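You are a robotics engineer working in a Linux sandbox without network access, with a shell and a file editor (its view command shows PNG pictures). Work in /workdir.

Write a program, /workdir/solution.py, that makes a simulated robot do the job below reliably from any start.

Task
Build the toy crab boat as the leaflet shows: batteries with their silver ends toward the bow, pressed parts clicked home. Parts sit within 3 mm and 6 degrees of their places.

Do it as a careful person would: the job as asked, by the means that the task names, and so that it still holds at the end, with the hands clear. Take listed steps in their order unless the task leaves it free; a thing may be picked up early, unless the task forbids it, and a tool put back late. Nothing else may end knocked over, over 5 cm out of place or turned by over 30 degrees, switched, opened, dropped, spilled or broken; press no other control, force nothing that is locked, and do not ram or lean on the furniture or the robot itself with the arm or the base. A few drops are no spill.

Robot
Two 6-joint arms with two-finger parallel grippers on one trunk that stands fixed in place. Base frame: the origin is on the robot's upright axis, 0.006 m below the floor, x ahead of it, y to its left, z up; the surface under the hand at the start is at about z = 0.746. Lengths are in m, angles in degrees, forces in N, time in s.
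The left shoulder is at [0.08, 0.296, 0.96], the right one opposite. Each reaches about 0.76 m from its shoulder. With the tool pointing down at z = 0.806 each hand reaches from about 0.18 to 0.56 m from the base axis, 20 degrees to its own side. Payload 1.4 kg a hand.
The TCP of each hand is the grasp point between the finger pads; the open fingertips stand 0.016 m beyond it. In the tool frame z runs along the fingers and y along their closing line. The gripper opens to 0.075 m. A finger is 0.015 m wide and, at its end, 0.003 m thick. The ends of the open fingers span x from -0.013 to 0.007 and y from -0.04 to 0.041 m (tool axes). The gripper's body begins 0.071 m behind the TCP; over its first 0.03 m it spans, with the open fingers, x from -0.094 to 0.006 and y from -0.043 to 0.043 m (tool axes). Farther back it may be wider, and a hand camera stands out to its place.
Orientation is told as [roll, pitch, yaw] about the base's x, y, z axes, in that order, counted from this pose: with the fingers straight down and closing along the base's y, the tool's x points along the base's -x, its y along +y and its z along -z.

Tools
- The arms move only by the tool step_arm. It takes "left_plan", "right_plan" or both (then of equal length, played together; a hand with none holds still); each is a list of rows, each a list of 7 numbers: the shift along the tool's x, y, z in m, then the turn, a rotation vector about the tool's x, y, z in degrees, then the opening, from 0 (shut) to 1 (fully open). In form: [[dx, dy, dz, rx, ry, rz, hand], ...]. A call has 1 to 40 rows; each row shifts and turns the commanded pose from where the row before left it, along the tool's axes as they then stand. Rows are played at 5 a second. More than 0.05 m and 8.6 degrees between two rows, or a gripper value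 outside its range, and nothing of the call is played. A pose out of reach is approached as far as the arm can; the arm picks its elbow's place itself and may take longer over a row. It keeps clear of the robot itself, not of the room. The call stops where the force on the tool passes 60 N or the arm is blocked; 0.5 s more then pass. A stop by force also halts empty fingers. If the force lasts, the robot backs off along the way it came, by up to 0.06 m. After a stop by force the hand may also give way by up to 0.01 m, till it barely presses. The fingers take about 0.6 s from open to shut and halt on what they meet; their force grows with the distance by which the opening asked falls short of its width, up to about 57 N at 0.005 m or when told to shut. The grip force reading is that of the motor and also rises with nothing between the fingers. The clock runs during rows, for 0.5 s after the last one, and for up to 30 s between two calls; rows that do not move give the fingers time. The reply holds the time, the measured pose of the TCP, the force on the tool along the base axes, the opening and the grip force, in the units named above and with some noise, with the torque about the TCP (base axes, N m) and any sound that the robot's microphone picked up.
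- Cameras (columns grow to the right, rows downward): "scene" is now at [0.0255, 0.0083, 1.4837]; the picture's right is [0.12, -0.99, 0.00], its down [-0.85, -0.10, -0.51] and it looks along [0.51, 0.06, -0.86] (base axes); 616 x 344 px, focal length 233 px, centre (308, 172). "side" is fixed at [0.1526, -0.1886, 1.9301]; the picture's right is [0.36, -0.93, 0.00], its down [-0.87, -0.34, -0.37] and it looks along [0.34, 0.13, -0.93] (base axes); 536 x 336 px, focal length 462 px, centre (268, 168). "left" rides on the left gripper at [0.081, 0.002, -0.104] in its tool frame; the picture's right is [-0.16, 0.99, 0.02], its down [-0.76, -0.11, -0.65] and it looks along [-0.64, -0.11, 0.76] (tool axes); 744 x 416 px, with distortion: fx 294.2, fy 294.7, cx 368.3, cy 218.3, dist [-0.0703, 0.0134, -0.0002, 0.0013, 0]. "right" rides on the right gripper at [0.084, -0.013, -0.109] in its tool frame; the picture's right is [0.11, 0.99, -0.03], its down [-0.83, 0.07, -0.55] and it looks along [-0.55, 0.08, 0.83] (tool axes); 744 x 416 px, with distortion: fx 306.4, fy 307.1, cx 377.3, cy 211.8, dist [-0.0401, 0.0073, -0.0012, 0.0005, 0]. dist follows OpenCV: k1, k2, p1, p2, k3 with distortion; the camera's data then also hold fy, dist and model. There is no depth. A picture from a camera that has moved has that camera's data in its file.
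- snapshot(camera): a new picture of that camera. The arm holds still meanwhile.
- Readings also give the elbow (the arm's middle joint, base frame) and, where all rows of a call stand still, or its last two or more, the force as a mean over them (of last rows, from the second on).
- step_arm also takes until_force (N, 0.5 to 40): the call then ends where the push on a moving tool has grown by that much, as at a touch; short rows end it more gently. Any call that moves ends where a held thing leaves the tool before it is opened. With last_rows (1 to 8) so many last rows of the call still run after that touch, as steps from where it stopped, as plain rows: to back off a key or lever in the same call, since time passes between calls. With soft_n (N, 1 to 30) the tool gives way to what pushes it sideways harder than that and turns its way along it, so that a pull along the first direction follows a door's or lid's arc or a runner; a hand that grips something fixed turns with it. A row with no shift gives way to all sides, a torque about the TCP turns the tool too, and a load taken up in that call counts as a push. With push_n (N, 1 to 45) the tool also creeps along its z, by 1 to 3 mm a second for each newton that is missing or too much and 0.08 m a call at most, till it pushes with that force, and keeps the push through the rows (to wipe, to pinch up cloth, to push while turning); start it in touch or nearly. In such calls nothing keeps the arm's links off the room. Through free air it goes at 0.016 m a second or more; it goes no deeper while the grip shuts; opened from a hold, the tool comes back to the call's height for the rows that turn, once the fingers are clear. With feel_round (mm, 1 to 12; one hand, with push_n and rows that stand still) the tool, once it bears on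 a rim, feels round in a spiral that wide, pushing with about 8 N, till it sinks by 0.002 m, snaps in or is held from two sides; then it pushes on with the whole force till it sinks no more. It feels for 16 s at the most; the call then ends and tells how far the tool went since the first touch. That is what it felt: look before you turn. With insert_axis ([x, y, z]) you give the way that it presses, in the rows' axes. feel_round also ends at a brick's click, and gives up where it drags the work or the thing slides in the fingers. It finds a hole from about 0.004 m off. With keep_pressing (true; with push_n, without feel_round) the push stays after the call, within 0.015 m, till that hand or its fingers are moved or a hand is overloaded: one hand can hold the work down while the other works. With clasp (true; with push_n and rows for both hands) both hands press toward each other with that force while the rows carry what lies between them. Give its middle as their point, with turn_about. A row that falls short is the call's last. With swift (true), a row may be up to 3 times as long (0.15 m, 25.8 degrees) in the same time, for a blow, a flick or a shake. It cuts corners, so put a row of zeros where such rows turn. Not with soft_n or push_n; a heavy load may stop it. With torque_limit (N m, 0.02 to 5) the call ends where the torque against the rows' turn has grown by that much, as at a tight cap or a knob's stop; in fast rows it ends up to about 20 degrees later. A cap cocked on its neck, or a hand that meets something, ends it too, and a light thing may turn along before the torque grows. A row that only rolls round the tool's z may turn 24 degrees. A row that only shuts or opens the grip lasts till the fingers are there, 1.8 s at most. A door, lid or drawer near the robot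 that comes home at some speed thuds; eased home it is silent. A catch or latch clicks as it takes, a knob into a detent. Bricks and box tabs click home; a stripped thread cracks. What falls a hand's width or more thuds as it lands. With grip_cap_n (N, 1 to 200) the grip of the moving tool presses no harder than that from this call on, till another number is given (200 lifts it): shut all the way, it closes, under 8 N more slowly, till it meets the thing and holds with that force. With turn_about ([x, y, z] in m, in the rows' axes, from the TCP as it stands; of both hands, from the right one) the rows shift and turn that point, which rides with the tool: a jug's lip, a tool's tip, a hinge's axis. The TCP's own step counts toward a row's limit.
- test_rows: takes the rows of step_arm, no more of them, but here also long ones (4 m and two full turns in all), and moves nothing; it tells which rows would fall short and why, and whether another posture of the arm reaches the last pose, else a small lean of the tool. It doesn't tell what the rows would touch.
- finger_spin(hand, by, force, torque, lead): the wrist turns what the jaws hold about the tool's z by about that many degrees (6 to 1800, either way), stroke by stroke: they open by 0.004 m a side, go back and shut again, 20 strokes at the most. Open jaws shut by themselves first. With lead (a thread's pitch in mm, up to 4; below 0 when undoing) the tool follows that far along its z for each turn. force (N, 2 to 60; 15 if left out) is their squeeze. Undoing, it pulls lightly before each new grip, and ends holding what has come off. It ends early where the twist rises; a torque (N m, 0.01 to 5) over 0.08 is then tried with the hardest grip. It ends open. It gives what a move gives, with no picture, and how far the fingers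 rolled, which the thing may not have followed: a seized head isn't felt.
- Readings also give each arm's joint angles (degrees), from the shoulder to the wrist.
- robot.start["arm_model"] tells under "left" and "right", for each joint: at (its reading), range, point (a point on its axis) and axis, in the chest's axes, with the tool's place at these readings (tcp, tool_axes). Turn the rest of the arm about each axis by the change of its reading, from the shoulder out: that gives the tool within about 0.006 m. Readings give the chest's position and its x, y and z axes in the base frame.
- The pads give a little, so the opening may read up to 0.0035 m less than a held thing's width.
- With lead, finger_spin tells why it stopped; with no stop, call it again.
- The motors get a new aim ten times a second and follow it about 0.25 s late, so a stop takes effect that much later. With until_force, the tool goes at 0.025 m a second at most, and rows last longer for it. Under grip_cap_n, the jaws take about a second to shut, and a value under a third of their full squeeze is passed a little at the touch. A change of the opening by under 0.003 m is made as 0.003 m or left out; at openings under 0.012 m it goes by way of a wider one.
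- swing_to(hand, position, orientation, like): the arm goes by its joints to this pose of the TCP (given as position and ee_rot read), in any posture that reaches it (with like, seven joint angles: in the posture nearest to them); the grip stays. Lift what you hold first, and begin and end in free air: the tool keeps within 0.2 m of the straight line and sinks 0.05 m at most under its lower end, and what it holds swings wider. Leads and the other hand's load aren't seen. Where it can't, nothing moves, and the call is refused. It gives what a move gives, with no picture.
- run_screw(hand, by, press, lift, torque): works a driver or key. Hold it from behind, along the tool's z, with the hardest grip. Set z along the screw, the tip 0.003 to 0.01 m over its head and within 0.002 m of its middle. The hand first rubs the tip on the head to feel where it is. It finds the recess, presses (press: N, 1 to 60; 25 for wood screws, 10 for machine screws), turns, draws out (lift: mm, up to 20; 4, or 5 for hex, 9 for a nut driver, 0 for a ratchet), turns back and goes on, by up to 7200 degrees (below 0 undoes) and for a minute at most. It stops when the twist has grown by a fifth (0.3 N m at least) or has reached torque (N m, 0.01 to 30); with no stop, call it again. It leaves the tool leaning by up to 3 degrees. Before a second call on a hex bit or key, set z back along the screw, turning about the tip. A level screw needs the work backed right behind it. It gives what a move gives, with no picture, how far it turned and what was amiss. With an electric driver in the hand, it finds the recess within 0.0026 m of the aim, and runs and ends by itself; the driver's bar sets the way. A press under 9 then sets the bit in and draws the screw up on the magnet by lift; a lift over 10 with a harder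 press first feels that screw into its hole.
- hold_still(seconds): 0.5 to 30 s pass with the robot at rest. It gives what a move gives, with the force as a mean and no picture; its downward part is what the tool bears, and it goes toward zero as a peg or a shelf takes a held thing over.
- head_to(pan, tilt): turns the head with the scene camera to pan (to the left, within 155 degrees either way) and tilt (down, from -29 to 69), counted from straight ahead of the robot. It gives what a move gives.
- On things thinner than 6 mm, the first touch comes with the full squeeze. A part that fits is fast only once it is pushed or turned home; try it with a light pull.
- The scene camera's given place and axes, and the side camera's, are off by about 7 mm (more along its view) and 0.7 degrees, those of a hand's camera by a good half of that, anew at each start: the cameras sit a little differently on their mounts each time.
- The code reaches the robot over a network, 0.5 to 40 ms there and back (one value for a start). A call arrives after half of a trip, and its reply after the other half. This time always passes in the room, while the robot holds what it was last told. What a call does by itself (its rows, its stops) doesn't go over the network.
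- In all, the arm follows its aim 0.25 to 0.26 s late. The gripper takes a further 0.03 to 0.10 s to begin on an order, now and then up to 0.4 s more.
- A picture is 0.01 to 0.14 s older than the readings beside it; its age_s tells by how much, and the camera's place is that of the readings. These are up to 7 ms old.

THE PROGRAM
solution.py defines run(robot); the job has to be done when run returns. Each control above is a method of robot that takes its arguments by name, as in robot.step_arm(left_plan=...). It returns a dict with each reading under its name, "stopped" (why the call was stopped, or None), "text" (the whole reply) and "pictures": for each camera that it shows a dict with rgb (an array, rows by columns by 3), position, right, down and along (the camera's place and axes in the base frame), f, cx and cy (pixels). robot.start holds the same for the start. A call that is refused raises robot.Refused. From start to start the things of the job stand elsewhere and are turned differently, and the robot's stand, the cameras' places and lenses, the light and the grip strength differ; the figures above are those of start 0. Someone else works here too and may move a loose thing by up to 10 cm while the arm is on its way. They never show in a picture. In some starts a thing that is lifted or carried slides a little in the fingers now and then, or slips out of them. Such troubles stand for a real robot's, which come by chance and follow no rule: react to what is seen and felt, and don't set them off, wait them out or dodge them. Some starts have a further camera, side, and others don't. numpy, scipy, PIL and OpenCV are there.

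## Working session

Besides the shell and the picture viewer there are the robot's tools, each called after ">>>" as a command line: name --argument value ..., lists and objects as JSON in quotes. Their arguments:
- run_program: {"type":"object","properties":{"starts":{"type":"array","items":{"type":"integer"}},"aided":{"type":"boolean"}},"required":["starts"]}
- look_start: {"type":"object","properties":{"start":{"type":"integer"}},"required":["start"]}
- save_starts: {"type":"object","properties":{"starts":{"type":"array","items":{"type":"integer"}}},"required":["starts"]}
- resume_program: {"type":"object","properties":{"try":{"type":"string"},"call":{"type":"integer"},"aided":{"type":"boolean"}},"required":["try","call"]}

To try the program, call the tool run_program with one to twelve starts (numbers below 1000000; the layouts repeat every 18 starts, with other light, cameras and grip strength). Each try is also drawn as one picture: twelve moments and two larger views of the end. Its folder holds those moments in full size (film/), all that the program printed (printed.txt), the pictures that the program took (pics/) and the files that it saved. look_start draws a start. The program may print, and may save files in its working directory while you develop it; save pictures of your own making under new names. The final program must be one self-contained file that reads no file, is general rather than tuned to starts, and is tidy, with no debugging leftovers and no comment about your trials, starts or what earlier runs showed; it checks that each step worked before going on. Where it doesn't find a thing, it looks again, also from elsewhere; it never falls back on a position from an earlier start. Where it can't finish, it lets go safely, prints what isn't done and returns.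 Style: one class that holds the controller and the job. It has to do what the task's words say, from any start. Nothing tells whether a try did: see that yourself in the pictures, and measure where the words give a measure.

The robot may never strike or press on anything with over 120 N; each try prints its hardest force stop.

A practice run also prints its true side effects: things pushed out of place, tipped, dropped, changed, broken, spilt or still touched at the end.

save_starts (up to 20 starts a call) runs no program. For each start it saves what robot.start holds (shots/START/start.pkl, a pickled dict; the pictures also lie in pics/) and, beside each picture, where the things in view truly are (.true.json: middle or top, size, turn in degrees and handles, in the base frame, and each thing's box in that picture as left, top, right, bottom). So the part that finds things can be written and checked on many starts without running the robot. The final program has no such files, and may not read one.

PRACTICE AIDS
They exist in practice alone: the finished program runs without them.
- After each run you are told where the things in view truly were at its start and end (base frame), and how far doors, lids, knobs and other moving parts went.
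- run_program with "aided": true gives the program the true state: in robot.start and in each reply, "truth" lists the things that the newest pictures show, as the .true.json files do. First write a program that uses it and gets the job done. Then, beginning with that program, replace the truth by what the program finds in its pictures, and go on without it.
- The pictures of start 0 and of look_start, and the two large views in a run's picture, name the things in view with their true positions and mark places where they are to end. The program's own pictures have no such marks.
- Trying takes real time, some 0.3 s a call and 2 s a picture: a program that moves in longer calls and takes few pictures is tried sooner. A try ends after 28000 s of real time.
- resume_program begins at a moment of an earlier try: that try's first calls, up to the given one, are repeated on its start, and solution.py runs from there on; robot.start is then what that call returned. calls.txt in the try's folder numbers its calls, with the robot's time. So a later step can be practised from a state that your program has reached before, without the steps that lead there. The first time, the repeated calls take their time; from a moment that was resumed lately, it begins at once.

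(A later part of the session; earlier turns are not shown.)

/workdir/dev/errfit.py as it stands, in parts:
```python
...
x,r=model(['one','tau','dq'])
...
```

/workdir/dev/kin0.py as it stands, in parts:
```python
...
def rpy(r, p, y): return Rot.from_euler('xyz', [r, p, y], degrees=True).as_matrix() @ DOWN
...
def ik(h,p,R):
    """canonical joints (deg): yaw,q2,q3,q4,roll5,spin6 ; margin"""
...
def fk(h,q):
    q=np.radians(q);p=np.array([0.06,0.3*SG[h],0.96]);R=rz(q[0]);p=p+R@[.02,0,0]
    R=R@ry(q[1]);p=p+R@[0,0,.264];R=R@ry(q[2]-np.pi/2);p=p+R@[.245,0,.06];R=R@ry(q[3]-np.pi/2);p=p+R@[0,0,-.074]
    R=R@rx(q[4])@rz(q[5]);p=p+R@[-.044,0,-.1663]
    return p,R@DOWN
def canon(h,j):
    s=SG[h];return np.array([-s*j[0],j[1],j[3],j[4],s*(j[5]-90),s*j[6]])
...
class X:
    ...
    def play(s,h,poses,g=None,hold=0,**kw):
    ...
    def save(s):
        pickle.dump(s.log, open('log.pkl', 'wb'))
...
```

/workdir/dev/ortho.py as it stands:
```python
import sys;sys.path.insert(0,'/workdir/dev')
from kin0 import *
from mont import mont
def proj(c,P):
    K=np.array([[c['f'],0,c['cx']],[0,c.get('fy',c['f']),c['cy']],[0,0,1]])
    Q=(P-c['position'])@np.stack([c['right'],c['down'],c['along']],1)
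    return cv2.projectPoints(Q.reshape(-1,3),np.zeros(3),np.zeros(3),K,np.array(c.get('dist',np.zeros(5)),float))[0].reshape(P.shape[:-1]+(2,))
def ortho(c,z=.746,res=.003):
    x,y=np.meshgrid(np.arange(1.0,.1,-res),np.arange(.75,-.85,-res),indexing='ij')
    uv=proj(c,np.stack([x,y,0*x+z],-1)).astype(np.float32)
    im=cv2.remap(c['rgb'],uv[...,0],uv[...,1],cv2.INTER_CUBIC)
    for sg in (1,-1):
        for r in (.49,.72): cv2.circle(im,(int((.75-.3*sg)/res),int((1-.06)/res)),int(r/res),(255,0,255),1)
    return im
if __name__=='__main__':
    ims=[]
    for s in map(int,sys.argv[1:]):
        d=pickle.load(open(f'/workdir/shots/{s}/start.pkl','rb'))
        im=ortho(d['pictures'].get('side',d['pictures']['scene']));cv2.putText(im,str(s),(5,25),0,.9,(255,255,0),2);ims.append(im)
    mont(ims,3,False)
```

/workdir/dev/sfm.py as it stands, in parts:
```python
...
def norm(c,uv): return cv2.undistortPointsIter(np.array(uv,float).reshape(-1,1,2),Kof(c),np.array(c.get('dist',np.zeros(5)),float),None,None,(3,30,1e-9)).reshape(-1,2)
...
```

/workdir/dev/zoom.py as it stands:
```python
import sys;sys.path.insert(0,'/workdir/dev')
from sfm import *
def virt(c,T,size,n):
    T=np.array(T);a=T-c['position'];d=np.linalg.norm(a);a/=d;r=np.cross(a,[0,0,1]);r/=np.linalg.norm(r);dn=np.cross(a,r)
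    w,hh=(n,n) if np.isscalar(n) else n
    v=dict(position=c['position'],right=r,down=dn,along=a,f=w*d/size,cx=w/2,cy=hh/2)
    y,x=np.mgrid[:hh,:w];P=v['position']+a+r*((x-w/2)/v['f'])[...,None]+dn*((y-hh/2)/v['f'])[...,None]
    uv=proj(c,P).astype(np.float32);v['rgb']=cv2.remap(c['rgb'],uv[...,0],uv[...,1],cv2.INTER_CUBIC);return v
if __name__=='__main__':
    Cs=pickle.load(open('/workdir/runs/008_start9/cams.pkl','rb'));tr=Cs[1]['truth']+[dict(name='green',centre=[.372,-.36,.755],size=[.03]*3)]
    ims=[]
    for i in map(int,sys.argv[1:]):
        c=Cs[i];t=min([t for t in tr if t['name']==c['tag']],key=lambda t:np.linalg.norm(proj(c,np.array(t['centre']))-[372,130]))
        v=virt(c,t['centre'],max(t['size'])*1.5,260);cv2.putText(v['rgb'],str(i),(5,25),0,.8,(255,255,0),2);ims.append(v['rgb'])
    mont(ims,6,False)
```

View /workdir/dev/v.png

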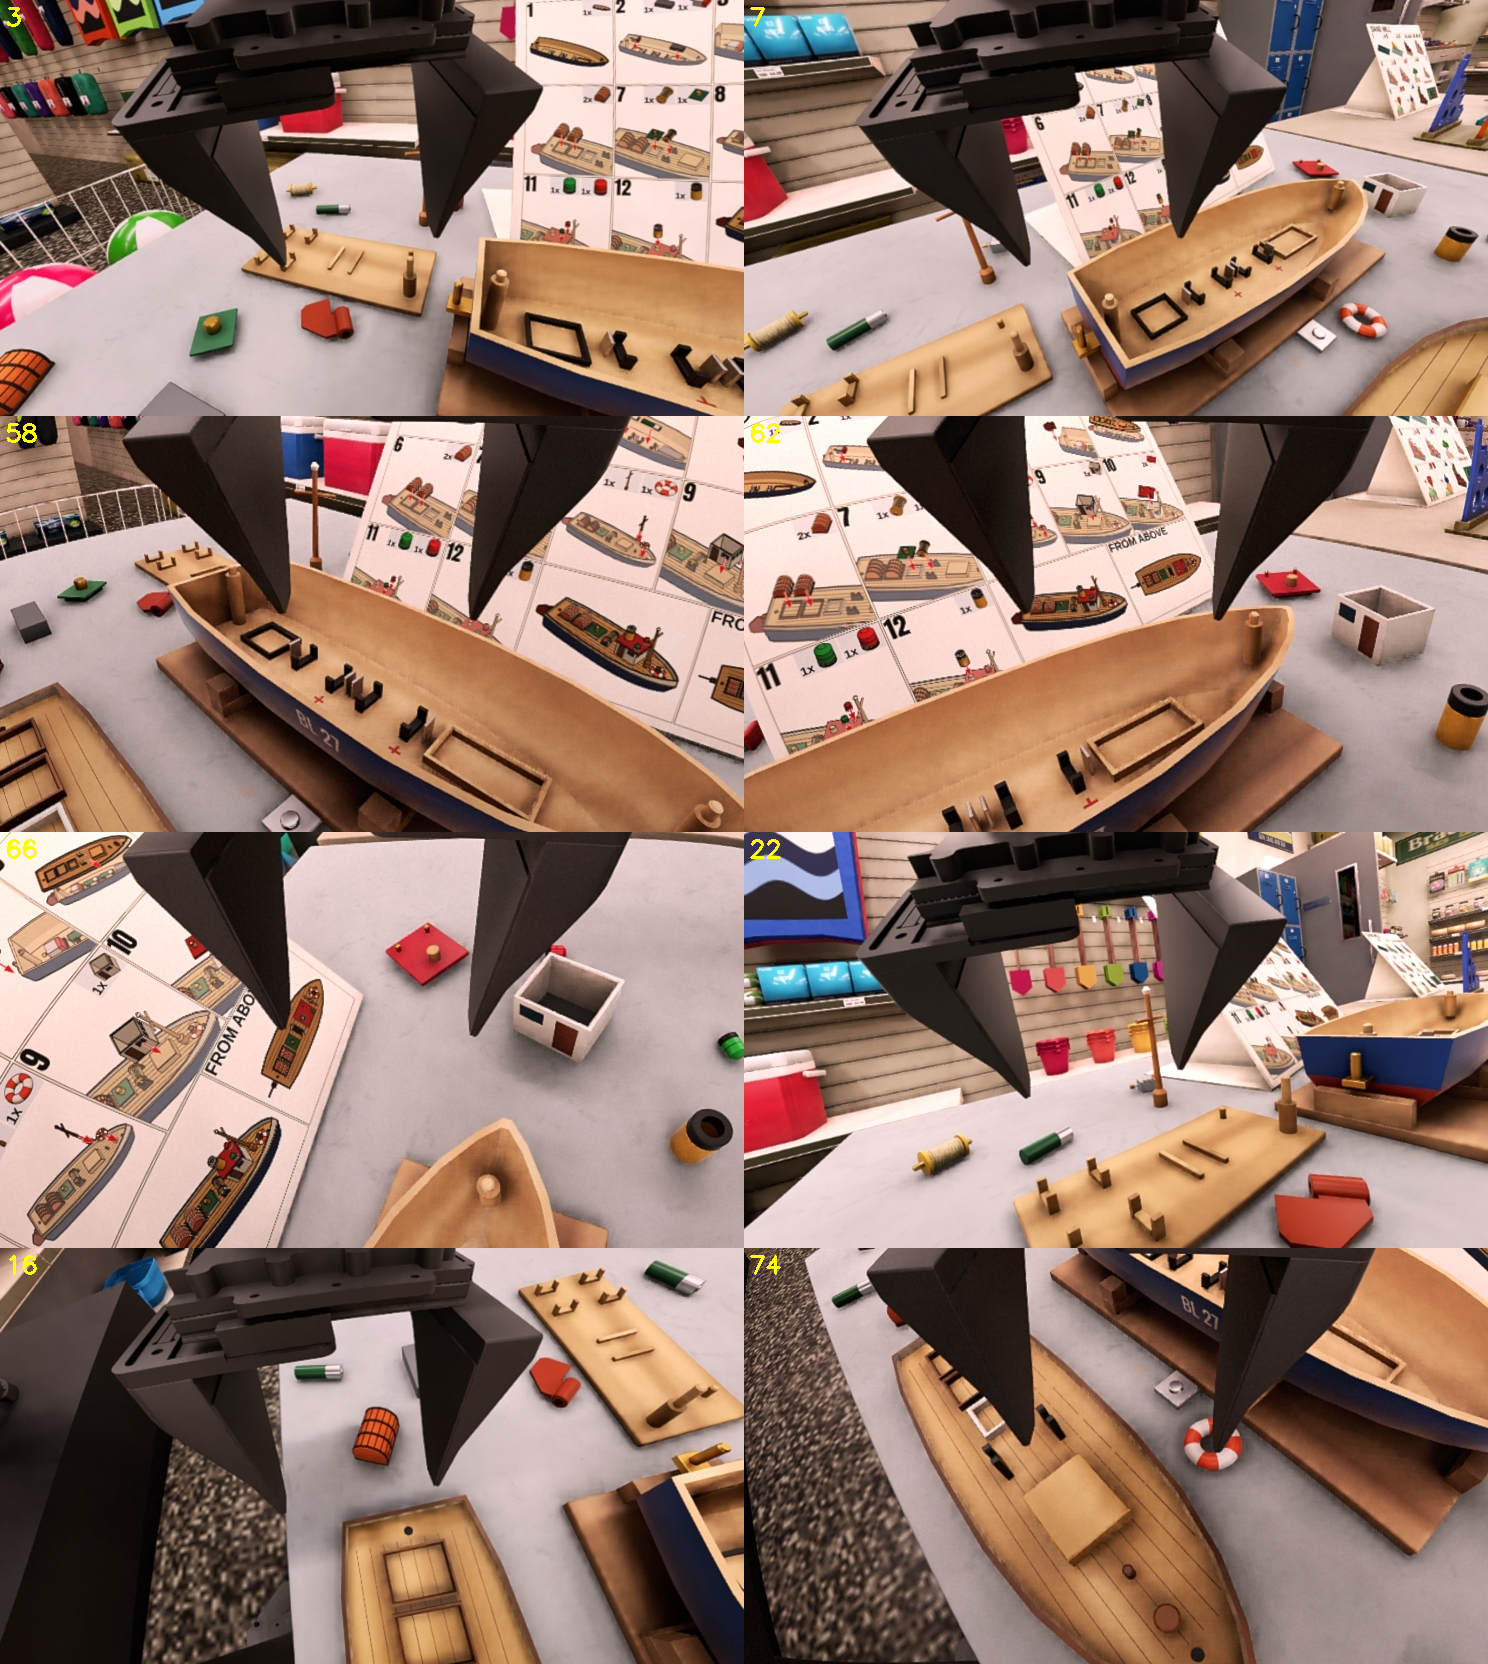

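```bash
cd /workdir
cat > solution.py <<'E'
import sys;sys.path.insert(0,'/workdir/dev')
from kin0 import *
def run(robot):
    t0=time.time()
    x = X(robot);h='right'
    x.last=robot.swing_to(hand=h,position=[.58,-.52,.88],orientation=[0,-33,-20]);x.cmd[h]=(np.array([.58,-.52,.88]),rpy(0,-33,-20))
    q0=ik(h,*x.cmd[h])[0];out=[]
    def go(ds,hold=0):
        x.play(h,[fk(h,q0+d*np.array([1,1,-1,1,1,1])) for d in ds],hold=hold);r=x.last
        out.append((ds,r['t'],r[h+'_position'],r[h+'_ee_rot'],r[h+'_joint angles'],r[h+'_elbow'],r[h+'_contact_force'],r[h+'_torque']))
    go([-3,-3],3)
    for d in list(np.arange(-1.5,2,.25))+list(np.arange(.5,-3,-.25)): go([d])
    for d in (3,-3): go([d]);go([d]);go([d])
    for k in range(2):
        for a in (0,.2,.5,.3):
            go([a+s*(-1)**i for i,s in enumerate([2,1.8,1.6,1.4,1.2,1,.8,.6,.4]) for _ in range(k+1)]+[a])
    pickle.dump((q0,out),open('log.pkl','wb'))
    print(t0%1000,time.time()%1000,x.last['t'],os.getloadavg())
E
```

```text
(no output)
```

>>> run_program --starts '[0,1,2,3]'

```text
start 0: the program crashed; ended at 24 s after 31 calls; force stops 0; side effects: none; picture: runs/009_start0/film.png
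truly, at the start (base frame, m): ballast bar middle [0.644, 0.384, 0.754], turned 24.0 degrees; toy creel middle [0.693, 0.491, 0.76], turned 111.0 degrees; toy creel middle [0.281, 0.197, 0.76], turned 159.0 degrees; fish hatch middle [0.452, 0.214, 0.756], turned -97.0 degrees; winch drum middle [0.446, 0.352, 0.757], turned -23.0 degrees; wheelhouse middle [0.705, -0.082, 0.768], turned -152.0 degrees; smoke stack middle [0.356, -0.349, 0.764], turned 6.0 degrees; boat mast middle [0.435, 0.487, 0.815], turned 26.0 degrees; life ring middle [0.535, -0.385, 0.751], turned -4.0 degrees; boat rudder middle [0.35, 0.44, 0.768], turned 59.0 degrees; battery middle [0.35, 0.228, 0.753], turned -126.0 degrees; battery middle [0.32, 0.346, 0.753], turned -154.0 degrees; boat motor middle [0.425, 0.106, 0.755], turned -41.0 degrees; boat deck middle [0.348, -0.051, 0.759], turned 101.0 degrees; cabin roof middle [0.722, -0.496, 0.758], turned 48.0 degrees; red side light middle [0.52, -0.256, 0.753], turned -20.0 degrees
truly, at the end (base frame, m): ballast bar middle [0.644, 0.384, 0.754], turned 24.0 degrees; toy creel middle [0.693, 0.491, 0.76], turned 111.0 degrees; toy creel middle [0.281, 0.197, 0.76], turned 159.0 degrees; fish hatch middle [0.452, 0.214, 0.756], turned -97.0 degrees; winch drum middle [0.446, 0.352, 0.757], turned -23.0 degrees; wheelhouse middle [0.705, -0.082, 0.768], turned -152.0 degrees; smoke stack middle [0.356, -0.349, 0.764], turned 6.0 degrees; boat mast middle [0.435, 0.487, 0.815], turned 26.0 degrees; life ring middle [0.535, -0.385, 0.751], turned -4.0 degrees; boat rudder middle [0.35, 0.44, 0.768], turned 59.0 degrees; battery middle [0.35, 0.228, 0.753], turned -126.0 degrees; battery middle [0.32, 0.346, 0.753], turned -154.0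 degrees; boat motor middle [0.425, 0.106, 0.755], turned -41.0 degrees; boat deck middle [0.348, -0.051, 0.759], turned 101.0 degrees; cabin roof middle [0.722, -0.496, 0.758], turned 48.0 degrees; red side light middle [0.52, -0.256, 0.753], turned -20.0 degrees
Traceback (most recent call last):
  File "solution.py", line 13, in run
    for d in (3,-3): go([d]);go([d]);go([d])
                     ~~^^^^^
  File "solution.py", line 9, in go
    x.play(h,[fk(h,q0+d*np.array([1,1,-1,1,1,1])) for d in ds],hold=hold);r=x.last
    ~~~~~~^^^^^^^^^^^^^^^^^^^^^^^^^^^^^^^^^^^^^^^^^^^^^^^^^^^^^^^^^^^^^^^
  File "/workdir/dev/kin0.py", line 63, in play
    s.last = s.r.step_arm(**{h + '_plan': rows[i:i+40]}, **kw)
             ~~~~~~~~~~~~^^^^^^^^^^^^^^^^^^^^^^^^^^^^^^^^^^^^^
Refused: row 1 steps farther than a row can; nothing moved

start 1: the program crashed; ended at 23 s after 31 calls; force stops 0; side effects: none; picture: runs/009_start1/film.png
truly, at the start (base frame, m): ballast bar middle [0.488, -0.444, 0.751], turned 54.0 degrees; toy creel middle [0.325, 0.269, 0.756], turned 65.0 degrees; toy creel middle [0.491, -0.531, 0.756], turned 58.0 degrees; fish hatch middle [0.642, -0.266, 0.753], turned -163.0 degrees; winch drum middle [0.412, 0.267, 0.754], turned 108.0 degrees; wheelhouse middle [0.39, -0.346, 0.764], turned 121.0 degrees; smoke stack middle [0.657, -0.459, 0.76], turned 49.0 degrees; boat mast middle [0.619, 0.112, 0.81], turned -134.0 degrees; life ring middle [0.599, 0.455, 0.748], turned 56.0 degrees; boat rudder middle [0.482, 0.211, 0.772], turned -50.0 degrees; battery middle [0.601, 0.044, 0.75], turned -29.0 degrees; battery middle [0.626, 0.346, 0.75], turned 13.0 degrees; boat motor middle [0.453, 0.417, 0.752], turned 84.0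 degrees; boat deck middle [0.347, -0.056, 0.755], turned -88.0 degrees; cabin roof middle [0.369, 0.33, 0.754], turned 118.0 degrees; red side light middle [0.385, 0.177, 0.749], turned 29.0 degrees
truly, at the end (base frame, m): ballast bar middle [0.488, -0.444, 0.751], turned 54.0 degrees; toy creel middle [0.325, 0.269, 0.756], turned 65.0 degrees; toy creel middle [0.491, -0.531, 0.756], turned 58.0 degrees; fish hatch middle [0.642, -0.266, 0.753], turned -163.0 degrees; winch drum middle [0.412, 0.267, 0.754], turned 108.0 degrees; wheelhouse middle [0.39, -0.346, 0.764], turned 121.0 degrees; smoke stack middle [0.657, -0.459, 0.76], turned 49.0 degrees; boat mast middle [0.619, 0.112, 0.81], turned -134.0 degrees; life ring middle [0.599, 0.455, 0.748], turned 56.0 degrees; boat rudder middle [0.482, 0.211, 0.772], turned -50.0 degrees; battery middle [0.601, 0.044, 0.75], turned -29.0 degrees; battery middle [0.626, 0.346, 0.75], turned 13.0 degrees; boat motor middle [0.453, 0.417, 0.752], turned 84.0 degrees; boat deck middle [0.347, -0.056, 0.755], turned -88.0 degrees; cabin roof middle [0.369, 0.33, 0.754], turned 118.0 degrees; red side light middle [0.385, 0.177, 0.749], turned 29.0 degrees
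Traceback (most recent call last):
  File "solution.py", line 13, in run
    for d in (3,-3): go([d]);go([d]);go([d])
                     ~~^^^^^
  File "solution.py", line 9, in go
    x.play(h,[fk(h,q0+d*np.array([1,1,-1,1,1,1])) for d in ds],hold=hold);r=x.last
    ~~~~~~^^^^^^^^^^^^^^^^^^^^^^^^^^^^^^^^^^^^^^^^^^^^^^^^^^^^^^^^^^^^^^^
  File "/workdir/dev/kin0.py", line 63, in play
    s.last = s.r.step_arm(**{h + '_plan': rows[i:i+40]}, **kw)
             ~~~~~~~~~~~~^^^^^^^^^^^^^^^^^^^^^^^^^^^^^^^^^^^^^
Refused: row 1 steps farther than a row can; nothing moved

start 2: the program crashed; ended at 23 s after 31 calls; force stops 0; side effects: none; picture: runs/009_start2/film.png
truly, at the start (base frame, m): ballast bar middle [0.374, 0.302, 0.754], turned 81.0 degrees; toy creel middle [0.426, -0.222, 0.759], turned 179.0 degrees; toy creel middle [0.238, 0.522, 0.759], turned 175.0 degrees; fish hatch middle [0.251, 0.455, 0.756], turned 2.0 degrees; winch drum middle [0.672, 0.237, 0.757], turned 111.0 degrees; wheelhouse middle [0.698, -0.143, 0.767], turned 168.0 degrees; smoke stack middle [0.545, -0.231, 0.764], turned 75.0 degrees; boat mast middle [0.321, 0.37, 0.815], turned 116.0 degrees; life ring middle [0.434, -0.353, 0.751], turned -46.0 degrees; boat rudder middle [0.596, 0.445, 0.767], turned -50.0 degrees; battery middle [0.312, 0.29, 0.753], turned 94.0 degrees; battery middle [0.417, 0.534, 0.753], turned -176.0 degrees; boat motor middle [0.443, 0.304, 0.755], turned -165.0 degrees; boat deck middle [0.37, 0.049, 0.758], turned -73.0 degrees; cabin roof middle [0.356, 0.439, 0.758], turned 177.0 degrees; red side light middle [0.61, -0.259, 0.752], turned -91.0 degrees
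truly, at the end (base frame, m): ballast bar middle [0.374, 0.302, 0.754], turned 81.0 degrees; toy creel middle [0.426, -0.222, 0.759], turned 179.0 degrees; toy creel middle [0.238, 0.522, 0.759], turned 175.0 degrees; fish hatch middle [0.251, 0.455, 0.756], turned 2.0 degrees; winch drum middle [0.672, 0.237, 0.757], turned 111.0 degrees; wheelhouse middle [0.698, -0.143, 0.767], turned 168.0 degrees; smoke stack middle [0.545, -0.231, 0.764], turned 75.0 degrees; boat mast middle [0.321, 0.37, 0.815], turned 116.0 degrees; life ring middle [0.434, -0.353, 0.751], turned -46.0 degrees; boat rudder middle [0.596, 0.445, 0.767], turned -50.0 degrees; battery middle [0.312, 0.29, 0.753], turned 94.0 degrees; battery middle [0.417, 0.534, 0.753], turned -176.0 degrees; boat motor middle [0.443, 0.304, 0.755], turned -165.0 degrees; boat deck middle [0.37, 0.049, 0.758], turned -73.0 degrees; cabin roof middle [0.356, 0.439, 0.758], turned 177.0 degrees; red side light middle [0.61, -0.259, 0.752], turned -91.0 degrees
Traceback (most recent call last):
  File "solution.py", line 13, in run
    for d in (3,-3): go([d]);go([d]);go([d])
                     ~~^^^^^
  File "solution.py", line 9, in go
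    x.play(h,[fk(h,q0+d*np.array([1,1,-1,1,1,1])) for d in ds],hold=hold);r=x.last
    ~~~~~~^^^^^^^^^^^^^^^^^^^^^^^^^^^^^^^^^^^^^^^^^^^^^^^^^^^^^^^^^^^^^^^
  File "/workdir/dev/kin0.py", line 63, in play
    s.last = s.r.step_arm(**{h + '_plan': rows[i:i+40]}, **kw)
             ~~~~~~~~~~~~^^^^^^^^^^^^^^^^^^^^^^^^^^^^^^^^^^^^^
Refused: row 1 steps farther than a row can; nothing moved

start 3: the program crashed; ended at 24 s after 31 calls; force stops 0; side effects: none; picture: runs/009_start3/film.png
truly, at the start (base frame, m): ballast bar middle [0.497, 0.19, 0.756], turned 72.0 degrees; toy creel middle [0.364, 0.424, 0.761], turned -90.0 degrees; toy creel middle [0.36, 0.27, 0.761], turned -122.0 degrees; fish hatch middle [0.435, 0.189, 0.758], turned -8.0 degrees; winch drum middle [0.668, 0.135, 0.759], turned 89.0 degrees; wheelhouse middle [0.7, -0.26, 0.77], turned 138.0 degrees; smoke stack middle [0.433, -0.323, 0.766], turned -31.0 degrees; boat mast middle [0.699, -0.023, 0.819], turned -86.0 degrees; life ring middle [0.419, -0.526, 0.753], turned 103.0 degrees; boat rudder middle [0.613, 0.381, 0.779], turned -1.0 degrees; battery middle [0.682, 0.418, 0.755], turned -22.0 degrees; battery middle [0.514, 0.288, 0.755], turned -42.0 degrees; boat motor middle [0.322, 0.185, 0.757], turned 139.0 degrees; boat deck middle [0.39, -0.063, 0.76], turned -89.0 degrees; cabin roof middle [0.604, -0.355, 0.76], turned 11.0 degrees; red side light middle [0.542, -0.469, 0.754], turned 79.0 degrees
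truly, at the end (base frame, m): ballast bar middle [0.497, 0.19, 0.756], turned 72.0 degrees; toy creel middle [0.364, 0.424, 0.761], turned -90.0 degrees; toy creel middle [0.36, 0.27, 0.761], turned -122.0 degrees; fish hatch middle [0.435, 0.189, 0.758], turned -8.0 degrees; winch drum middle [0.668, 0.135, 0.759], turned 89.0 degrees; wheelhouse middle [0.7, -0.26, 0.77], turned 138.0 degrees; smoke stack middle [0.433, -0.323, 0.766], turned -31.0 degrees; boat mast middle [0.699, -0.023, 0.819], turned -86.0 degrees; life ring middle [0.419, -0.526, 0.753], turned 103.0 degrees; boat rudder middle [0.613, 0.381, 0.779], turned -1.0 degrees; battery middle [0.682, 0.418, 0.755], turned -22.0 degrees; battery middle [0.514, 0.288, 0.755], turned -42.0 degrees; boat motor middle [0.322, 0.185, 0.757], turned 139.0 degrees; boat deck middle [0.39, -0.063, 0.76], turned -89.0 degrees; cabin roof middle [0.604, -0.355, 0.76], turned 11.0 degrees; green side light middle [0.716, -0.378, 0.754], turned -152.0 degrees
Traceback (most recent call last):
  File "solution.py", line 13, in run
    for d in (3,-3): go([d]);go([d]);go([d])
                     ~~^^^^^
  File "solution.py", line 9, in go
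    x.play(h,[fk(h,q0+d*np.array([1,1,-1,1,1,1])) for d in ds],hold=hold);r=x.last
    ~~~~~~^^^^^^^^^^^^^^^^^^^^^^^^^^^^^^^^^^^^^^^^^^^^^^^^^^^^^^^^^^^^^^^
  File "/workdir/dev/kin0.py", line 63, in play
    s.last = s.r.step_arm(**{h + '_plan': rows[i:i+40]}, **kw)
             ~~~~~~~~~~~~^^^^^^^^^^^^^^^^^^^^^^^^^^^^^^^^^^^^^
Refused: row 1 steps farther than a row can; nothing moved
```

```bash
cd /workdir; for s in 0 1 2 3; do stat -c '%y %n' runs/009_start$s/solution.py runs/009_start$s/printed.txt runs/009_start$s/film.png | cut -c12-19,36-; done
python3 - <<'E'
s=open('solution.py').read()
s=s.replace("        x.play(h,[fk(h,q0+d*np.array([1,1,-1,1,1,1])) for d in ds],hold=hold);r=x.last","""        ds=list(ds)
        if abs(ds[0]-cur[0])>3.3: ds=[(ds[0]+cur[0])/2]+ds
        cur[0]=ds[-1]
        x.play(h,[fk(h,q0+d*np.array([1,1,-1,1,1,1])) for d in ds],hold=hold);r=x.last""").replace("out=[]","out=[];cur=[0]")
open('solution.py','w').write(s)
E
```

```text
11:25:49 runs/009_start0/solution.py
11:26:04 runs/009_start0/printed.txt
00:00:00 runs/009_start0/film.png
11:25:44 runs/009_start1/solution.py
11:25:58 runs/009_start1/printed.txt
00:00:00 runs/009_start1/film.png
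11:25:45 runs/009_start2/solution.py
11:25:59 runs/009_start2/printed.txt
00:00:00 runs/009_start2/film.png
11:26:02 runs/009_start3/solution.py
11:26:17 runs/009_start3/printed.txt
00:00:00 runs/009_start3/film.png
```

>>> run_program --starts '[0]' --aided true

```text
start 0: the program crashed; ended at 29 s after 37 calls; force stops 0; side effects: none; picture: runs/010_start0/film.png
truly, at the start (base frame, m): ballast bar middle [0.644, 0.384, 0.754], turned 24.0 degrees; toy creel middle [0.693, 0.491, 0.76], turned 111.0 degrees; toy creel middle [0.281, 0.197, 0.76], turned 159.0 degrees; fish hatch middle [0.452, 0.214, 0.756], turned -97.0 degrees; winch drum middle [0.446, 0.352, 0.757], turned -23.0 degrees; wheelhouse middle [0.705, -0.082, 0.768], turned -152.0 degrees; smoke stack middle [0.356, -0.349, 0.764], turned 6.0 degrees; boat mast middle [0.435, 0.487, 0.815], turned 26.0 degrees; life ring middle [0.535, -0.385, 0.751], turned -4.0 degrees; boat rudder middle [0.35, 0.44, 0.768], turned 59.0 degrees; battery middle [0.35, 0.228, 0.753], turned -126.0 degrees; battery middle [0.32, 0.346, 0.753], turned -154.0 degrees; boat motor middle [0.425, 0.106, 0.755], turned -41.0 degrees; boat deck middle [0.348, -0.051, 0.759], turned 101.0 degrees; cabin roof middle [0.722, -0.496, 0.758], turned 48.0 degrees; red side light middle [0.52, -0.256, 0.753], turned -20.0 degrees
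truly, at the end (base frame, m): ballast bar middle [0.644, 0.384, 0.754], turned 24.0 degrees; toy creel middle [0.693, 0.491, 0.76], turned 111.0 degrees; toy creel middle [0.281, 0.197, 0.76], turned 159.0 degrees; fish hatch middle [0.452, 0.214, 0.756], turned -97.0 degrees; winch drum middle [0.446, 0.352, 0.757], turned -23.0 degrees; wheelhouse middle [0.705, -0.082, 0.768], turned -152.0 degrees; smoke stack middle [0.356, -0.349, 0.764], turned 6.0 degrees; boat mast middle [0.435, 0.487, 0.815], turned 26.0 degrees; life ring middle [0.535, -0.385, 0.751], turned -4.0 degrees; boat rudder middle [0.35, 0.44, 0.768], turned 59.0 degrees; battery middle [0.35, 0.228, 0.753], turned -126.0 degrees; battery middle [0.32, 0.346, 0.753], turned -154.0 degrees; boat motor middle [0.425, 0.106, 0.755], turned -41.0 degrees; boat deck middle [0.348, -0.051, 0.759], turned 101.0 degrees; cabin roof middle [0.722, -0.496, 0.758], turned 48.0 degrees; red side light middle [0.52, -0.256, 0.753], turned -20.0 degrees
Traceback (most recent call last):
  File "solution.py", line 19, in run
    go([a+s*(-1)**i for i,s in enumerate([2,1.8,1.6,1.4,1.2,1,.8,.6,.4]) for _ in range(k+1)]+[a])
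    ~~^^^^^^^^^^^^^^^^^^^^^^^^^^^^^^^^^^^^^^^^^^^^^^^^^^^^^^^^^^^^^^^^^^^^^^^^^^^^^^^^^^^^^^^^^^^^
  File "solution.py", line 12, in go
    x.play(h,[fk(h,q0+d*np.array([1,1,-1,1,1,1])) for d in ds],hold=hold);r=x.last
    ~~~~~~^^^^^^^^^^^^^^^^^^^^^^^^^^^^^^^^^^^^^^^^^^^^^^^^^^^^^^^^^^^^^^^
  File "/workdir/dev/kin0.py", line 63, in play
    s.last = s.r.step_arm(**{h + '_plan': rows[i:i+40]}, **kw)
             ~~~~~~~~~~~~^^^^^^^^^^^^^^^^^^^^^^^^^^^^^^^^^^^^^
Refused: row 3 steps farther than a row can; nothing moved
```

```bash
cd /workdir; python3 - <<'E'
s=open('solution.py').read()
s=s.replace("for d in ds],hold=hold)","for d in ds],hold=hold,swift=len(ds)>5)")
open('solution.py','w').write(s)
E
```

```text
(no output)
```

>>> run_program --starts '[0]' --aided true

```text
start 0: the program ran to its end; ended at 57 s after 44 calls; force stops 0; side effects: none; picture: runs/011_start0/film.png
truly, at the start (base frame, m): ballast bar middle [0.644, 0.384, 0.754], turned 24.0 degrees; toy creel middle [0.693, 0.491, 0.76], turned 111.0 degrees; toy creel middle [0.281, 0.197, 0.76], turned 159.0 degrees; fish hatch middle [0.452, 0.214, 0.756], turned -97.0 degrees; winch drum middle [0.446, 0.352, 0.757], turned -23.0 degrees; wheelhouse middle [0.705, -0.082, 0.768], turned -152.0 degrees; smoke stack middle [0.356, -0.349, 0.764], turned 6.0 degrees; boat mast middle [0.435, 0.487, 0.815], turned 26.0 degrees; life ring middle [0.535, -0.385, 0.751], turned -4.0 degrees; boat rudder middle [0.35, 0.44, 0.768], turned 59.0 degrees; battery middle [0.35, 0.228, 0.753], turned -126.0 degrees; battery middle [0.32, 0.346, 0.753], turned -154.0 degrees; boat motor middle [0.425, 0.106, 0.755], turned -41.0 degrees; boat deck middle [0.348, -0.051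, 0.759], turned 101.0 degrees; cabin roof middle [0.722, -0.496, 0.758], turned 48.0 degrees; red side light middle [0.52, -0.256, 0.753], turned -20.0 degrees
truly, at the end (base frame, m): ballast bar middle [0.644, 0.384, 0.754], turned 24.0 degrees; toy creel middle [0.693, 0.491, 0.76], turned 111.0 degrees; toy creel middle [0.281, 0.197, 0.76], turned 159.0 degrees; fish hatch middle [0.452, 0.214, 0.756], turned -97.0 degrees; winch drum middle [0.446, 0.352, 0.757], turned -23.0 degrees; wheelhouse middle [0.705, -0.082, 0.768], turned -152.0 degrees; smoke stack middle [0.356, -0.349, 0.764], turned 6.0 degrees; boat mast middle [0.435, 0.487, 0.815], turned 26.0 degrees; life ring middle [0.535, -0.385, 0.751], turned -4.0 degrees; boat rudder middle [0.35, 0.44, 0.768], turned 59.0 degrees; battery middle [0.35, 0.228, 0.753], turned -126.0 degrees; battery middle [0.32, 0.346, 0.753], turned -154.0 degrees; boat motor middle [0.425, 0.106, 0.755], turned -41.0 degrees; boat deck middle [0.348, -0.051, 0.759], turned 101.0 degrees; cabin roof middle [0.722, -0.496, 0.758], turned 48.0 degrees; red side light middle [0.52, -0.256, 0.753], turned -20.0 degrees
313.05661940574646 343.7088384628296 56.7 (0.03564453125, 0.12255859375, 0.1298828125)
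```

```bash
cd /workdir; python3 - <<'E'
import sys;sys.path.insert(0,'dev')
from kin0 import *
q0,out=pickle.load(open('runs/011_start0/log.pkl','rb'));print(q0)
S=np.array([1,1,-1,1,1,1])
for ds,t,p,e,j,el,F,T in out: print(len(ds),'%5.2f'%ds[-1],((canon('right',j)-q0)*S-ds[-1]).round(1),F)
E
```

```text
[-23.2399  49.2389  60.6304  37.1726   1.7639   2.7181]
2 -3.00 [0.  2.1 1.2 0.9 0.8 0.5] [5.1, -2.5, 0.6]
1 -1.50 [-0.8  0.6 -0.4 -0.6 -0.5 -0.7] [0.5, -0.7, 0.4]
1 -1.25 [-0.4  0.3 -0.6 -0.8 -0.6 -0.7] [-2.7, 1.1, -0.8]
1 -1.00 [-0.4  0.1 -1.  -1.  -0.9 -0.5] [-1.9, -0.5, 0.0]
1 -0.75 [-0.4 -0.2 -0.9 -0.6 -0.9 -0.6] [-4.5, 2.1, -0.1]
1 -0.50 [-0.5 -0.4 -0.9 -0.8 -0.8 -0.5] [-1.6, 0.4, -0.1]
1 -0.25 [-0.5 -0.7 -1.2 -1.  -0.7 -0.7] [-3.4, 0.9, -0.7]
1  0.00 [-0.6 -0.9 -1.3 -0.9 -0.7 -0.4] [-2.8, 0.1, -0.4]
1  0.25 [-0.4 -1.2 -1.6 -1.  -0.8 -0.5] [-5.5, 1.9, -0.7]
1  0.50 [-0.6 -1.4 -1.4 -0.9 -0.7 -0.6] [-5.2, 2.1, -1.3]
1  0.75 [-0.4 -1.5 -1.5 -0.9 -0.7 -0.4] [-5.4, 2.8, -0.4]
1  1.00 [-0.6 -1.2 -1.  -0.7 -0.6 -0.6] [-6.3, 2.2, -1.4]
1  1.25 [-0.5 -1.5 -1.1 -0.6 -0.7 -0.6] [-3.8, 2.3, 0.0]
1  1.50 [-0.5 -1.2 -1.1 -0.6 -0.8 -0.6] [-5.5, 2.4, -0.1]
1  1.75 [-0.5 -1.3 -1.  -0.7 -0.6 -0.5] [-5.8, 3.0, -1.3]
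1  0.50 [0.3 0.1 0.3 0.6 0.6 0.8] [0.3, 1.1, 0.5]
1  0.25 [0.6 0.3 0.2 0.3 0.6 0.5] [3.1, -1.5, 1.3]
1  0.00 [0.4 0.6 0.3 0.4 0.7 0.5] [3.5, -0.7, 0.7]
1 -0.25 [0.4 0.8 0.5 0.6 0.9 0.6] [2.8, -1.1, 1.3]
1 -0.50 [0.3 1.1 0.7 0.7 0.8 0.5] [3.7, -2.4, 0.0]
1 -0.75 [0.4 1.3 0.4 0.6 1.  0.5] [5.9, -1.9, -0.5]
1 -1.00 [0.6 1.6 0.2 0.6 0.5 0.5] [6.0, -2.5, -0.3]
1 -1.25 [0.5 1.8 0.5 0.8 0.6 0.6] [3.3, -0.8, -0.3]
1 -1.50 [0.5 1.8 0.6 0.6 0.7 0.7] [6.3, -2.2, 0.2]
1 -1.75 [0.4 1.8 0.8 0.8 0.9 0.4] [4.4, -2.3, 1.1]
1 -2.00 [0.4 2.1 1.1 1.  0.8 0.6] [4.9, -2.1, 0.1]
1 -2.25 [0.6 1.7 0.6 0.7 0.6 0.5] [5.4, -3.2, 0.1]
1 -2.50 [0.4 2.  0.8 0.7 0.7 0.6] [2.8, -0.9, -0.5]
1 -2.75 [0.6 2.2 1.1 1.  0.5 0.5] [5.7, -1.6, 0.4]
2  3.00 [-0.4 -0.9 -0.1 -1.5 -1.3 -1.2] [-5.7, 3.5, -0.1]
1  3.00 [-0.1 -0.3  0.1 -0.2 -0.7 -0.5] [-5.5, 2.4, -1.0]
1  3.00 [-0.1 -0.3  0.1 -0.2 -0.7 -0.5] [-6.1, 2.9, 0.4]
2 -3.00 [-0.2  2.4  1.6  2.   1.3  1.4] [4.2, -3.5, 0.7]
1 -3.00 [-0.4  1.9  1.6  1.3  0.9  0.6] [4.6, -2.3, -0.7]
1 -3.00 [-0.4  1.9  1.6  1.3  0.9  0.6] [4.8, -2.4, 0.6]
11  0.00 [ 0.  -0.4  0.  -0.2  0.   0.1] [-0.4, -0.1, 0.7]
10  0.20 [ 0.1 -0.6 -0.3 -0.2  0.   0.1] [-0.5, 0.1, 1.1]
10  0.50 [ 0.1 -0.4 -0.7 -0.5 -0.1 -0. ] [-2.8, 1.0, 0.5]
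10  0.30 [ 0.1 -0.3 -0.6 -0.3  0.2  0.1] [-2.7, 1.7, -1.0]
19  0.00 [ 0.   0.4 -0.9 -0.3  0.  -0. ] [-1.6, 0.6, -0.3]
19  0.20 [ 0.1  0.3 -0.4 -0.1 -0.1 -0. ] [0.1, 0.0, -0.4]
19  0.50 [ 0.   0.2  0.4  0.4 -0.1 -0. ] [-0.8, -0.2, -0.3]
19  0.30 [-0.1  0.4  0.4  0.4  0.1  0.2] [3.0, -1.5, -0.2]
```

```bash
cd /workdir
cat > dev/meas.py <<'E'
import sys;sys.path.insert(0,'/workdir/dev')
from zoom import *
Cs=pickle.load(open('/workdir/runs/008_start9/cams.pkl','rb'))
def tri(obs):
    A=np.zeros((3,3));b=np.zeros(3)
    for i,u,v in obs:
        d=ray(Cs[i],[[743-u,415-v]])[0];d/=np.linalg.norm(d);M=np.eye(3)-np.outer(d,d);A+=M;b+=M@Cs[i]['position']
    return np.linalg.solve(A,b)
def plane(T,s,xs,ys,z,res,ids=None,axes=(0,1,2),k=5,minc=.6):
    y,x=np.meshgrid(np.arange(ys[1],ys[0],-res),np.arange(xs[0],xs[1],res),indexing='ij')
    Q=np.zeros(x.shape+(3,));Q[...,axes[0]]=x;Q[...,axes[1]]=y;Q[...,axes[2]]=z
    P=Q*s/1000@T[:3,:3].T+T[:3,3];S=[];W=[]
    for i in ids or range(2,95):
        c=Cs[i];D=P-c['position'];d=np.linalg.norm(D,axis=-1);co=abs(D@T[:3,axes[2]])/d;zc=D@c['along']
        if ids is None and ((co>minc)&(zc/d>.6)).mean()<.05: continue
        uv=proj(c,P).astype(np.float32);m=cv2.remap(MASK[c['cam']],uv[...,0],uv[...,1],0)*(zc/d>.5)
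        S.append(cv2.remap(c['rgb'],uv[...,0],uv[...,1],cv2.INTER_CUBIC));W.append(m*(co**2/zc.clip(.01))**k+1e-9)
    W=np.array(W)[...,None];im=((np.array(S)*W).sum(0)/W.sum(0)).astype(np.uint8)
    for a in range(-300,300,10):
        u=int(round((a-xs[0])/res));v=int(round((ys[1]-a)/res))
        cv2.line(im,(u,0),(u,6),(0,255,255));cv2.line(im,(0,v),(6,v),(0,255,255))
        if a%20==0: cv2.putText(im,str(a),(u-10,18),0,.4,(0,255,255));cv2.putText(im,str(a),(8,v+4),0,.4,(0,255,255))
        for b in range(-300,300,10): cv2.circle(im,(u,int(round((ys[1]-b)/res))),1,(0,255,255),-1)
    return im
MASK={h:1-cv2.dilate((np.percentile(np.array([c['rgb'].max(2) for c in Cs[:95] if c['cam']==h]),80,axis=0)<110).astype(np.uint8),np.ones((9,9))) for h in SG}
def frame(p,yaw):
    T=np.eye(4);T[:3,:3]=rz(yaw);T[:3,3]=p;return T
E
python3 - <<'E'
import sys;sys.path.insert(0,'dev')
from meas import *
import json
for t in Cs[1]['truth']: print(t['name'],t['size'],t['foot_top_z'],end='; ')
for s in (0,18,1,19): print([t['size'] for t in json.load(open(f'shots/{s}/pics/000_scene.true.json'))['things'] if 'deck' in t['name']])
a=tri([(7,365,297),(3,501,273)]);b=tri([(7,594,183),(58,714,390),(62,511,198),(66,489,350)]);print(a,b,np.linalg.norm(a-b))
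print('plus',tri([(7,494,294),(58,319,284)]),tri([(7,535,268),(58,395,334)]),'corner',tri([(3,479,238),(7,324,272)]),'bow',tri([(66,505,286),(7,617,182)]),'pin',tri([(3,460,282),(7,332,323),(22,612,220)]))
T=frame([*(a+b)[:2]/2,.748],np.arctan2(*(b-a)[[1,0]]));print(T)
from PIL import Image
Image.fromarray(np.vstack([plane(T,1,(-200,200),(-70,70),z,.26) for z in (46,76)])).save('dev/v.png')
E
```

```text
ballast bar [0.056, 0.025, 0.016] [0.748, 0.764]; toy creel [0.031, 0.041, 0.027] [0.748, 0.775]; toy creel [0.031, 0.041, 0.027] [0.748, 0.775]; fish hatch [0.035, 0.041, 0.021] [0.748, 0.768]; winch drum [0.023, 0.053, 0.023] [0.748, 0.77]; wheelhouse [0.058, 0.051, 0.043] [0.748, 0.791]; smoke stack [0.023, 0.022, 0.036] [0.748, 0.784]; boat mast [0.016, 0.053, 0.137] [0.748, 0.885]; life ring [0.036, 0.036, 0.01] [0.748, 0.758]; boat rudder [0.044, 0.014, 0.043] [0.743, 0.763]; battery [0.051, 0.014, 0.014] [0.748, 0.762]; battery [0.051, 0.014, 0.014] [0.748, 0.762]; boat motor [0.043, 0.025, 0.019] [0.748, 0.766]; boat deck [0.37, 0.119, 0.025] [0.748, 0.772]; cabin roof [0.068, 0.058, 0.024] [0.748, 0.771]; red side light [0.014, 0.013, 0.017] [0.748, 0.761]; [[0.373, 0.12, 0.025]]
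[[0.373, 0.12, 0.025]]
[[0.365, 0.118, 0.024]]
[[0.365, 0.118, 0.024]]
[0.5347 0.1117 0.8206] [ 0.517  -0.2079  0.8194] 0.3201734814091587
plus [ 0.5073 -0.0079  0.7694] [ 0.5036 -0.0696  0.7699] corner [0.5807 0.1237 0.8146] bow [ 0.5102 -0.2452  0.813 ] pin [0.5376 0.1368 0.8053]
[[-0.0553  0.9985  0.      0.5258]
 [-0.9985 -0.0553  0.     -0.0481]
 [ 0.      0.      1.      0.748 ]
 [ 0.      0.      0.      1.    ]]/workdir/dev/meas.py:16: RuntimeWarning: overflow encountered in cast
  uv=proj(c,P).astype(np.float32);m=cv2.remap(MASK[c['cam']],uv[...,0],uv[...,1],0)*(zc/d>.5)
```

View /workdir/dev/v.png

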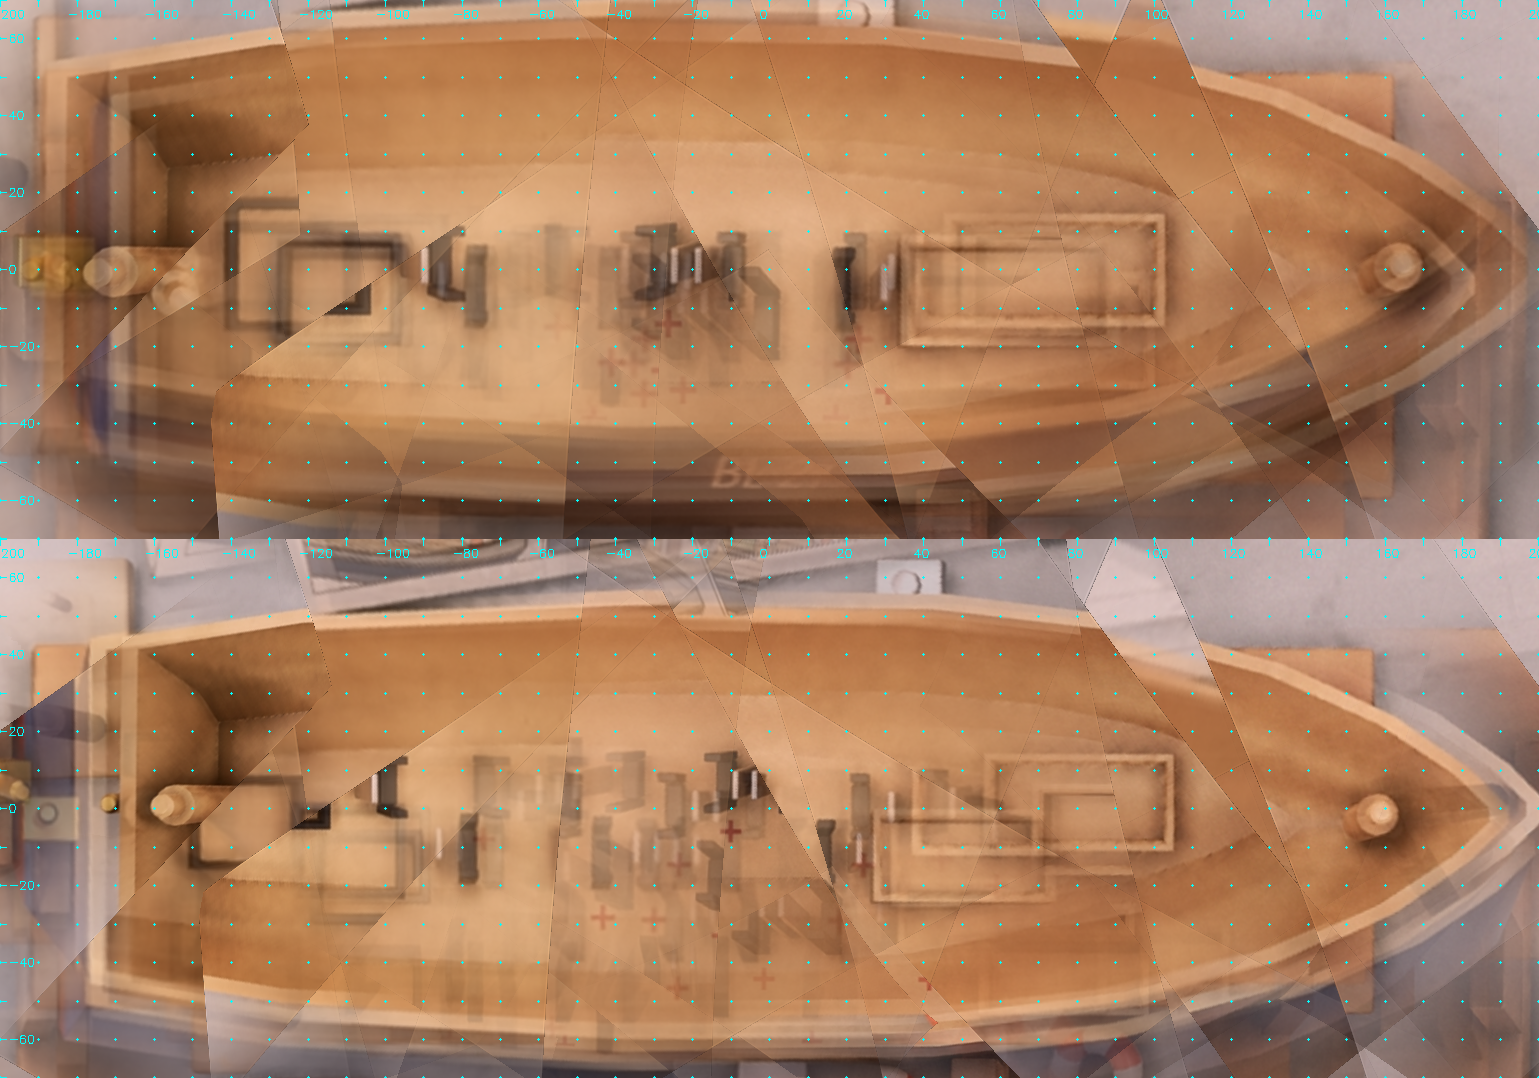

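```bash
cd /workdir; cat >> dev/meas.py <<'E'
import warnings;warnings.simplefilter('ignore')
from PIL import Image
TH=frame([.5258,-.0481,.748],np.arctan2(-.9985,-.0553));TD=frame([.342,-.014,.748],np.radians(-94));S9=1.027
E
python3 - <<'E'
import sys;sys.path.insert(0,'dev')
from meas import *
Image.fromarray(np.vstack([plane(TH,S9,(-200,200),(-35,35),25,.26),plane(TH,S9,(-200,200),(-65,65),64,.26),plane(TD,S9,(-200,200),(-65,65),6,.26)])).save('dev/v.png')
E
```

```text
(no output)
```

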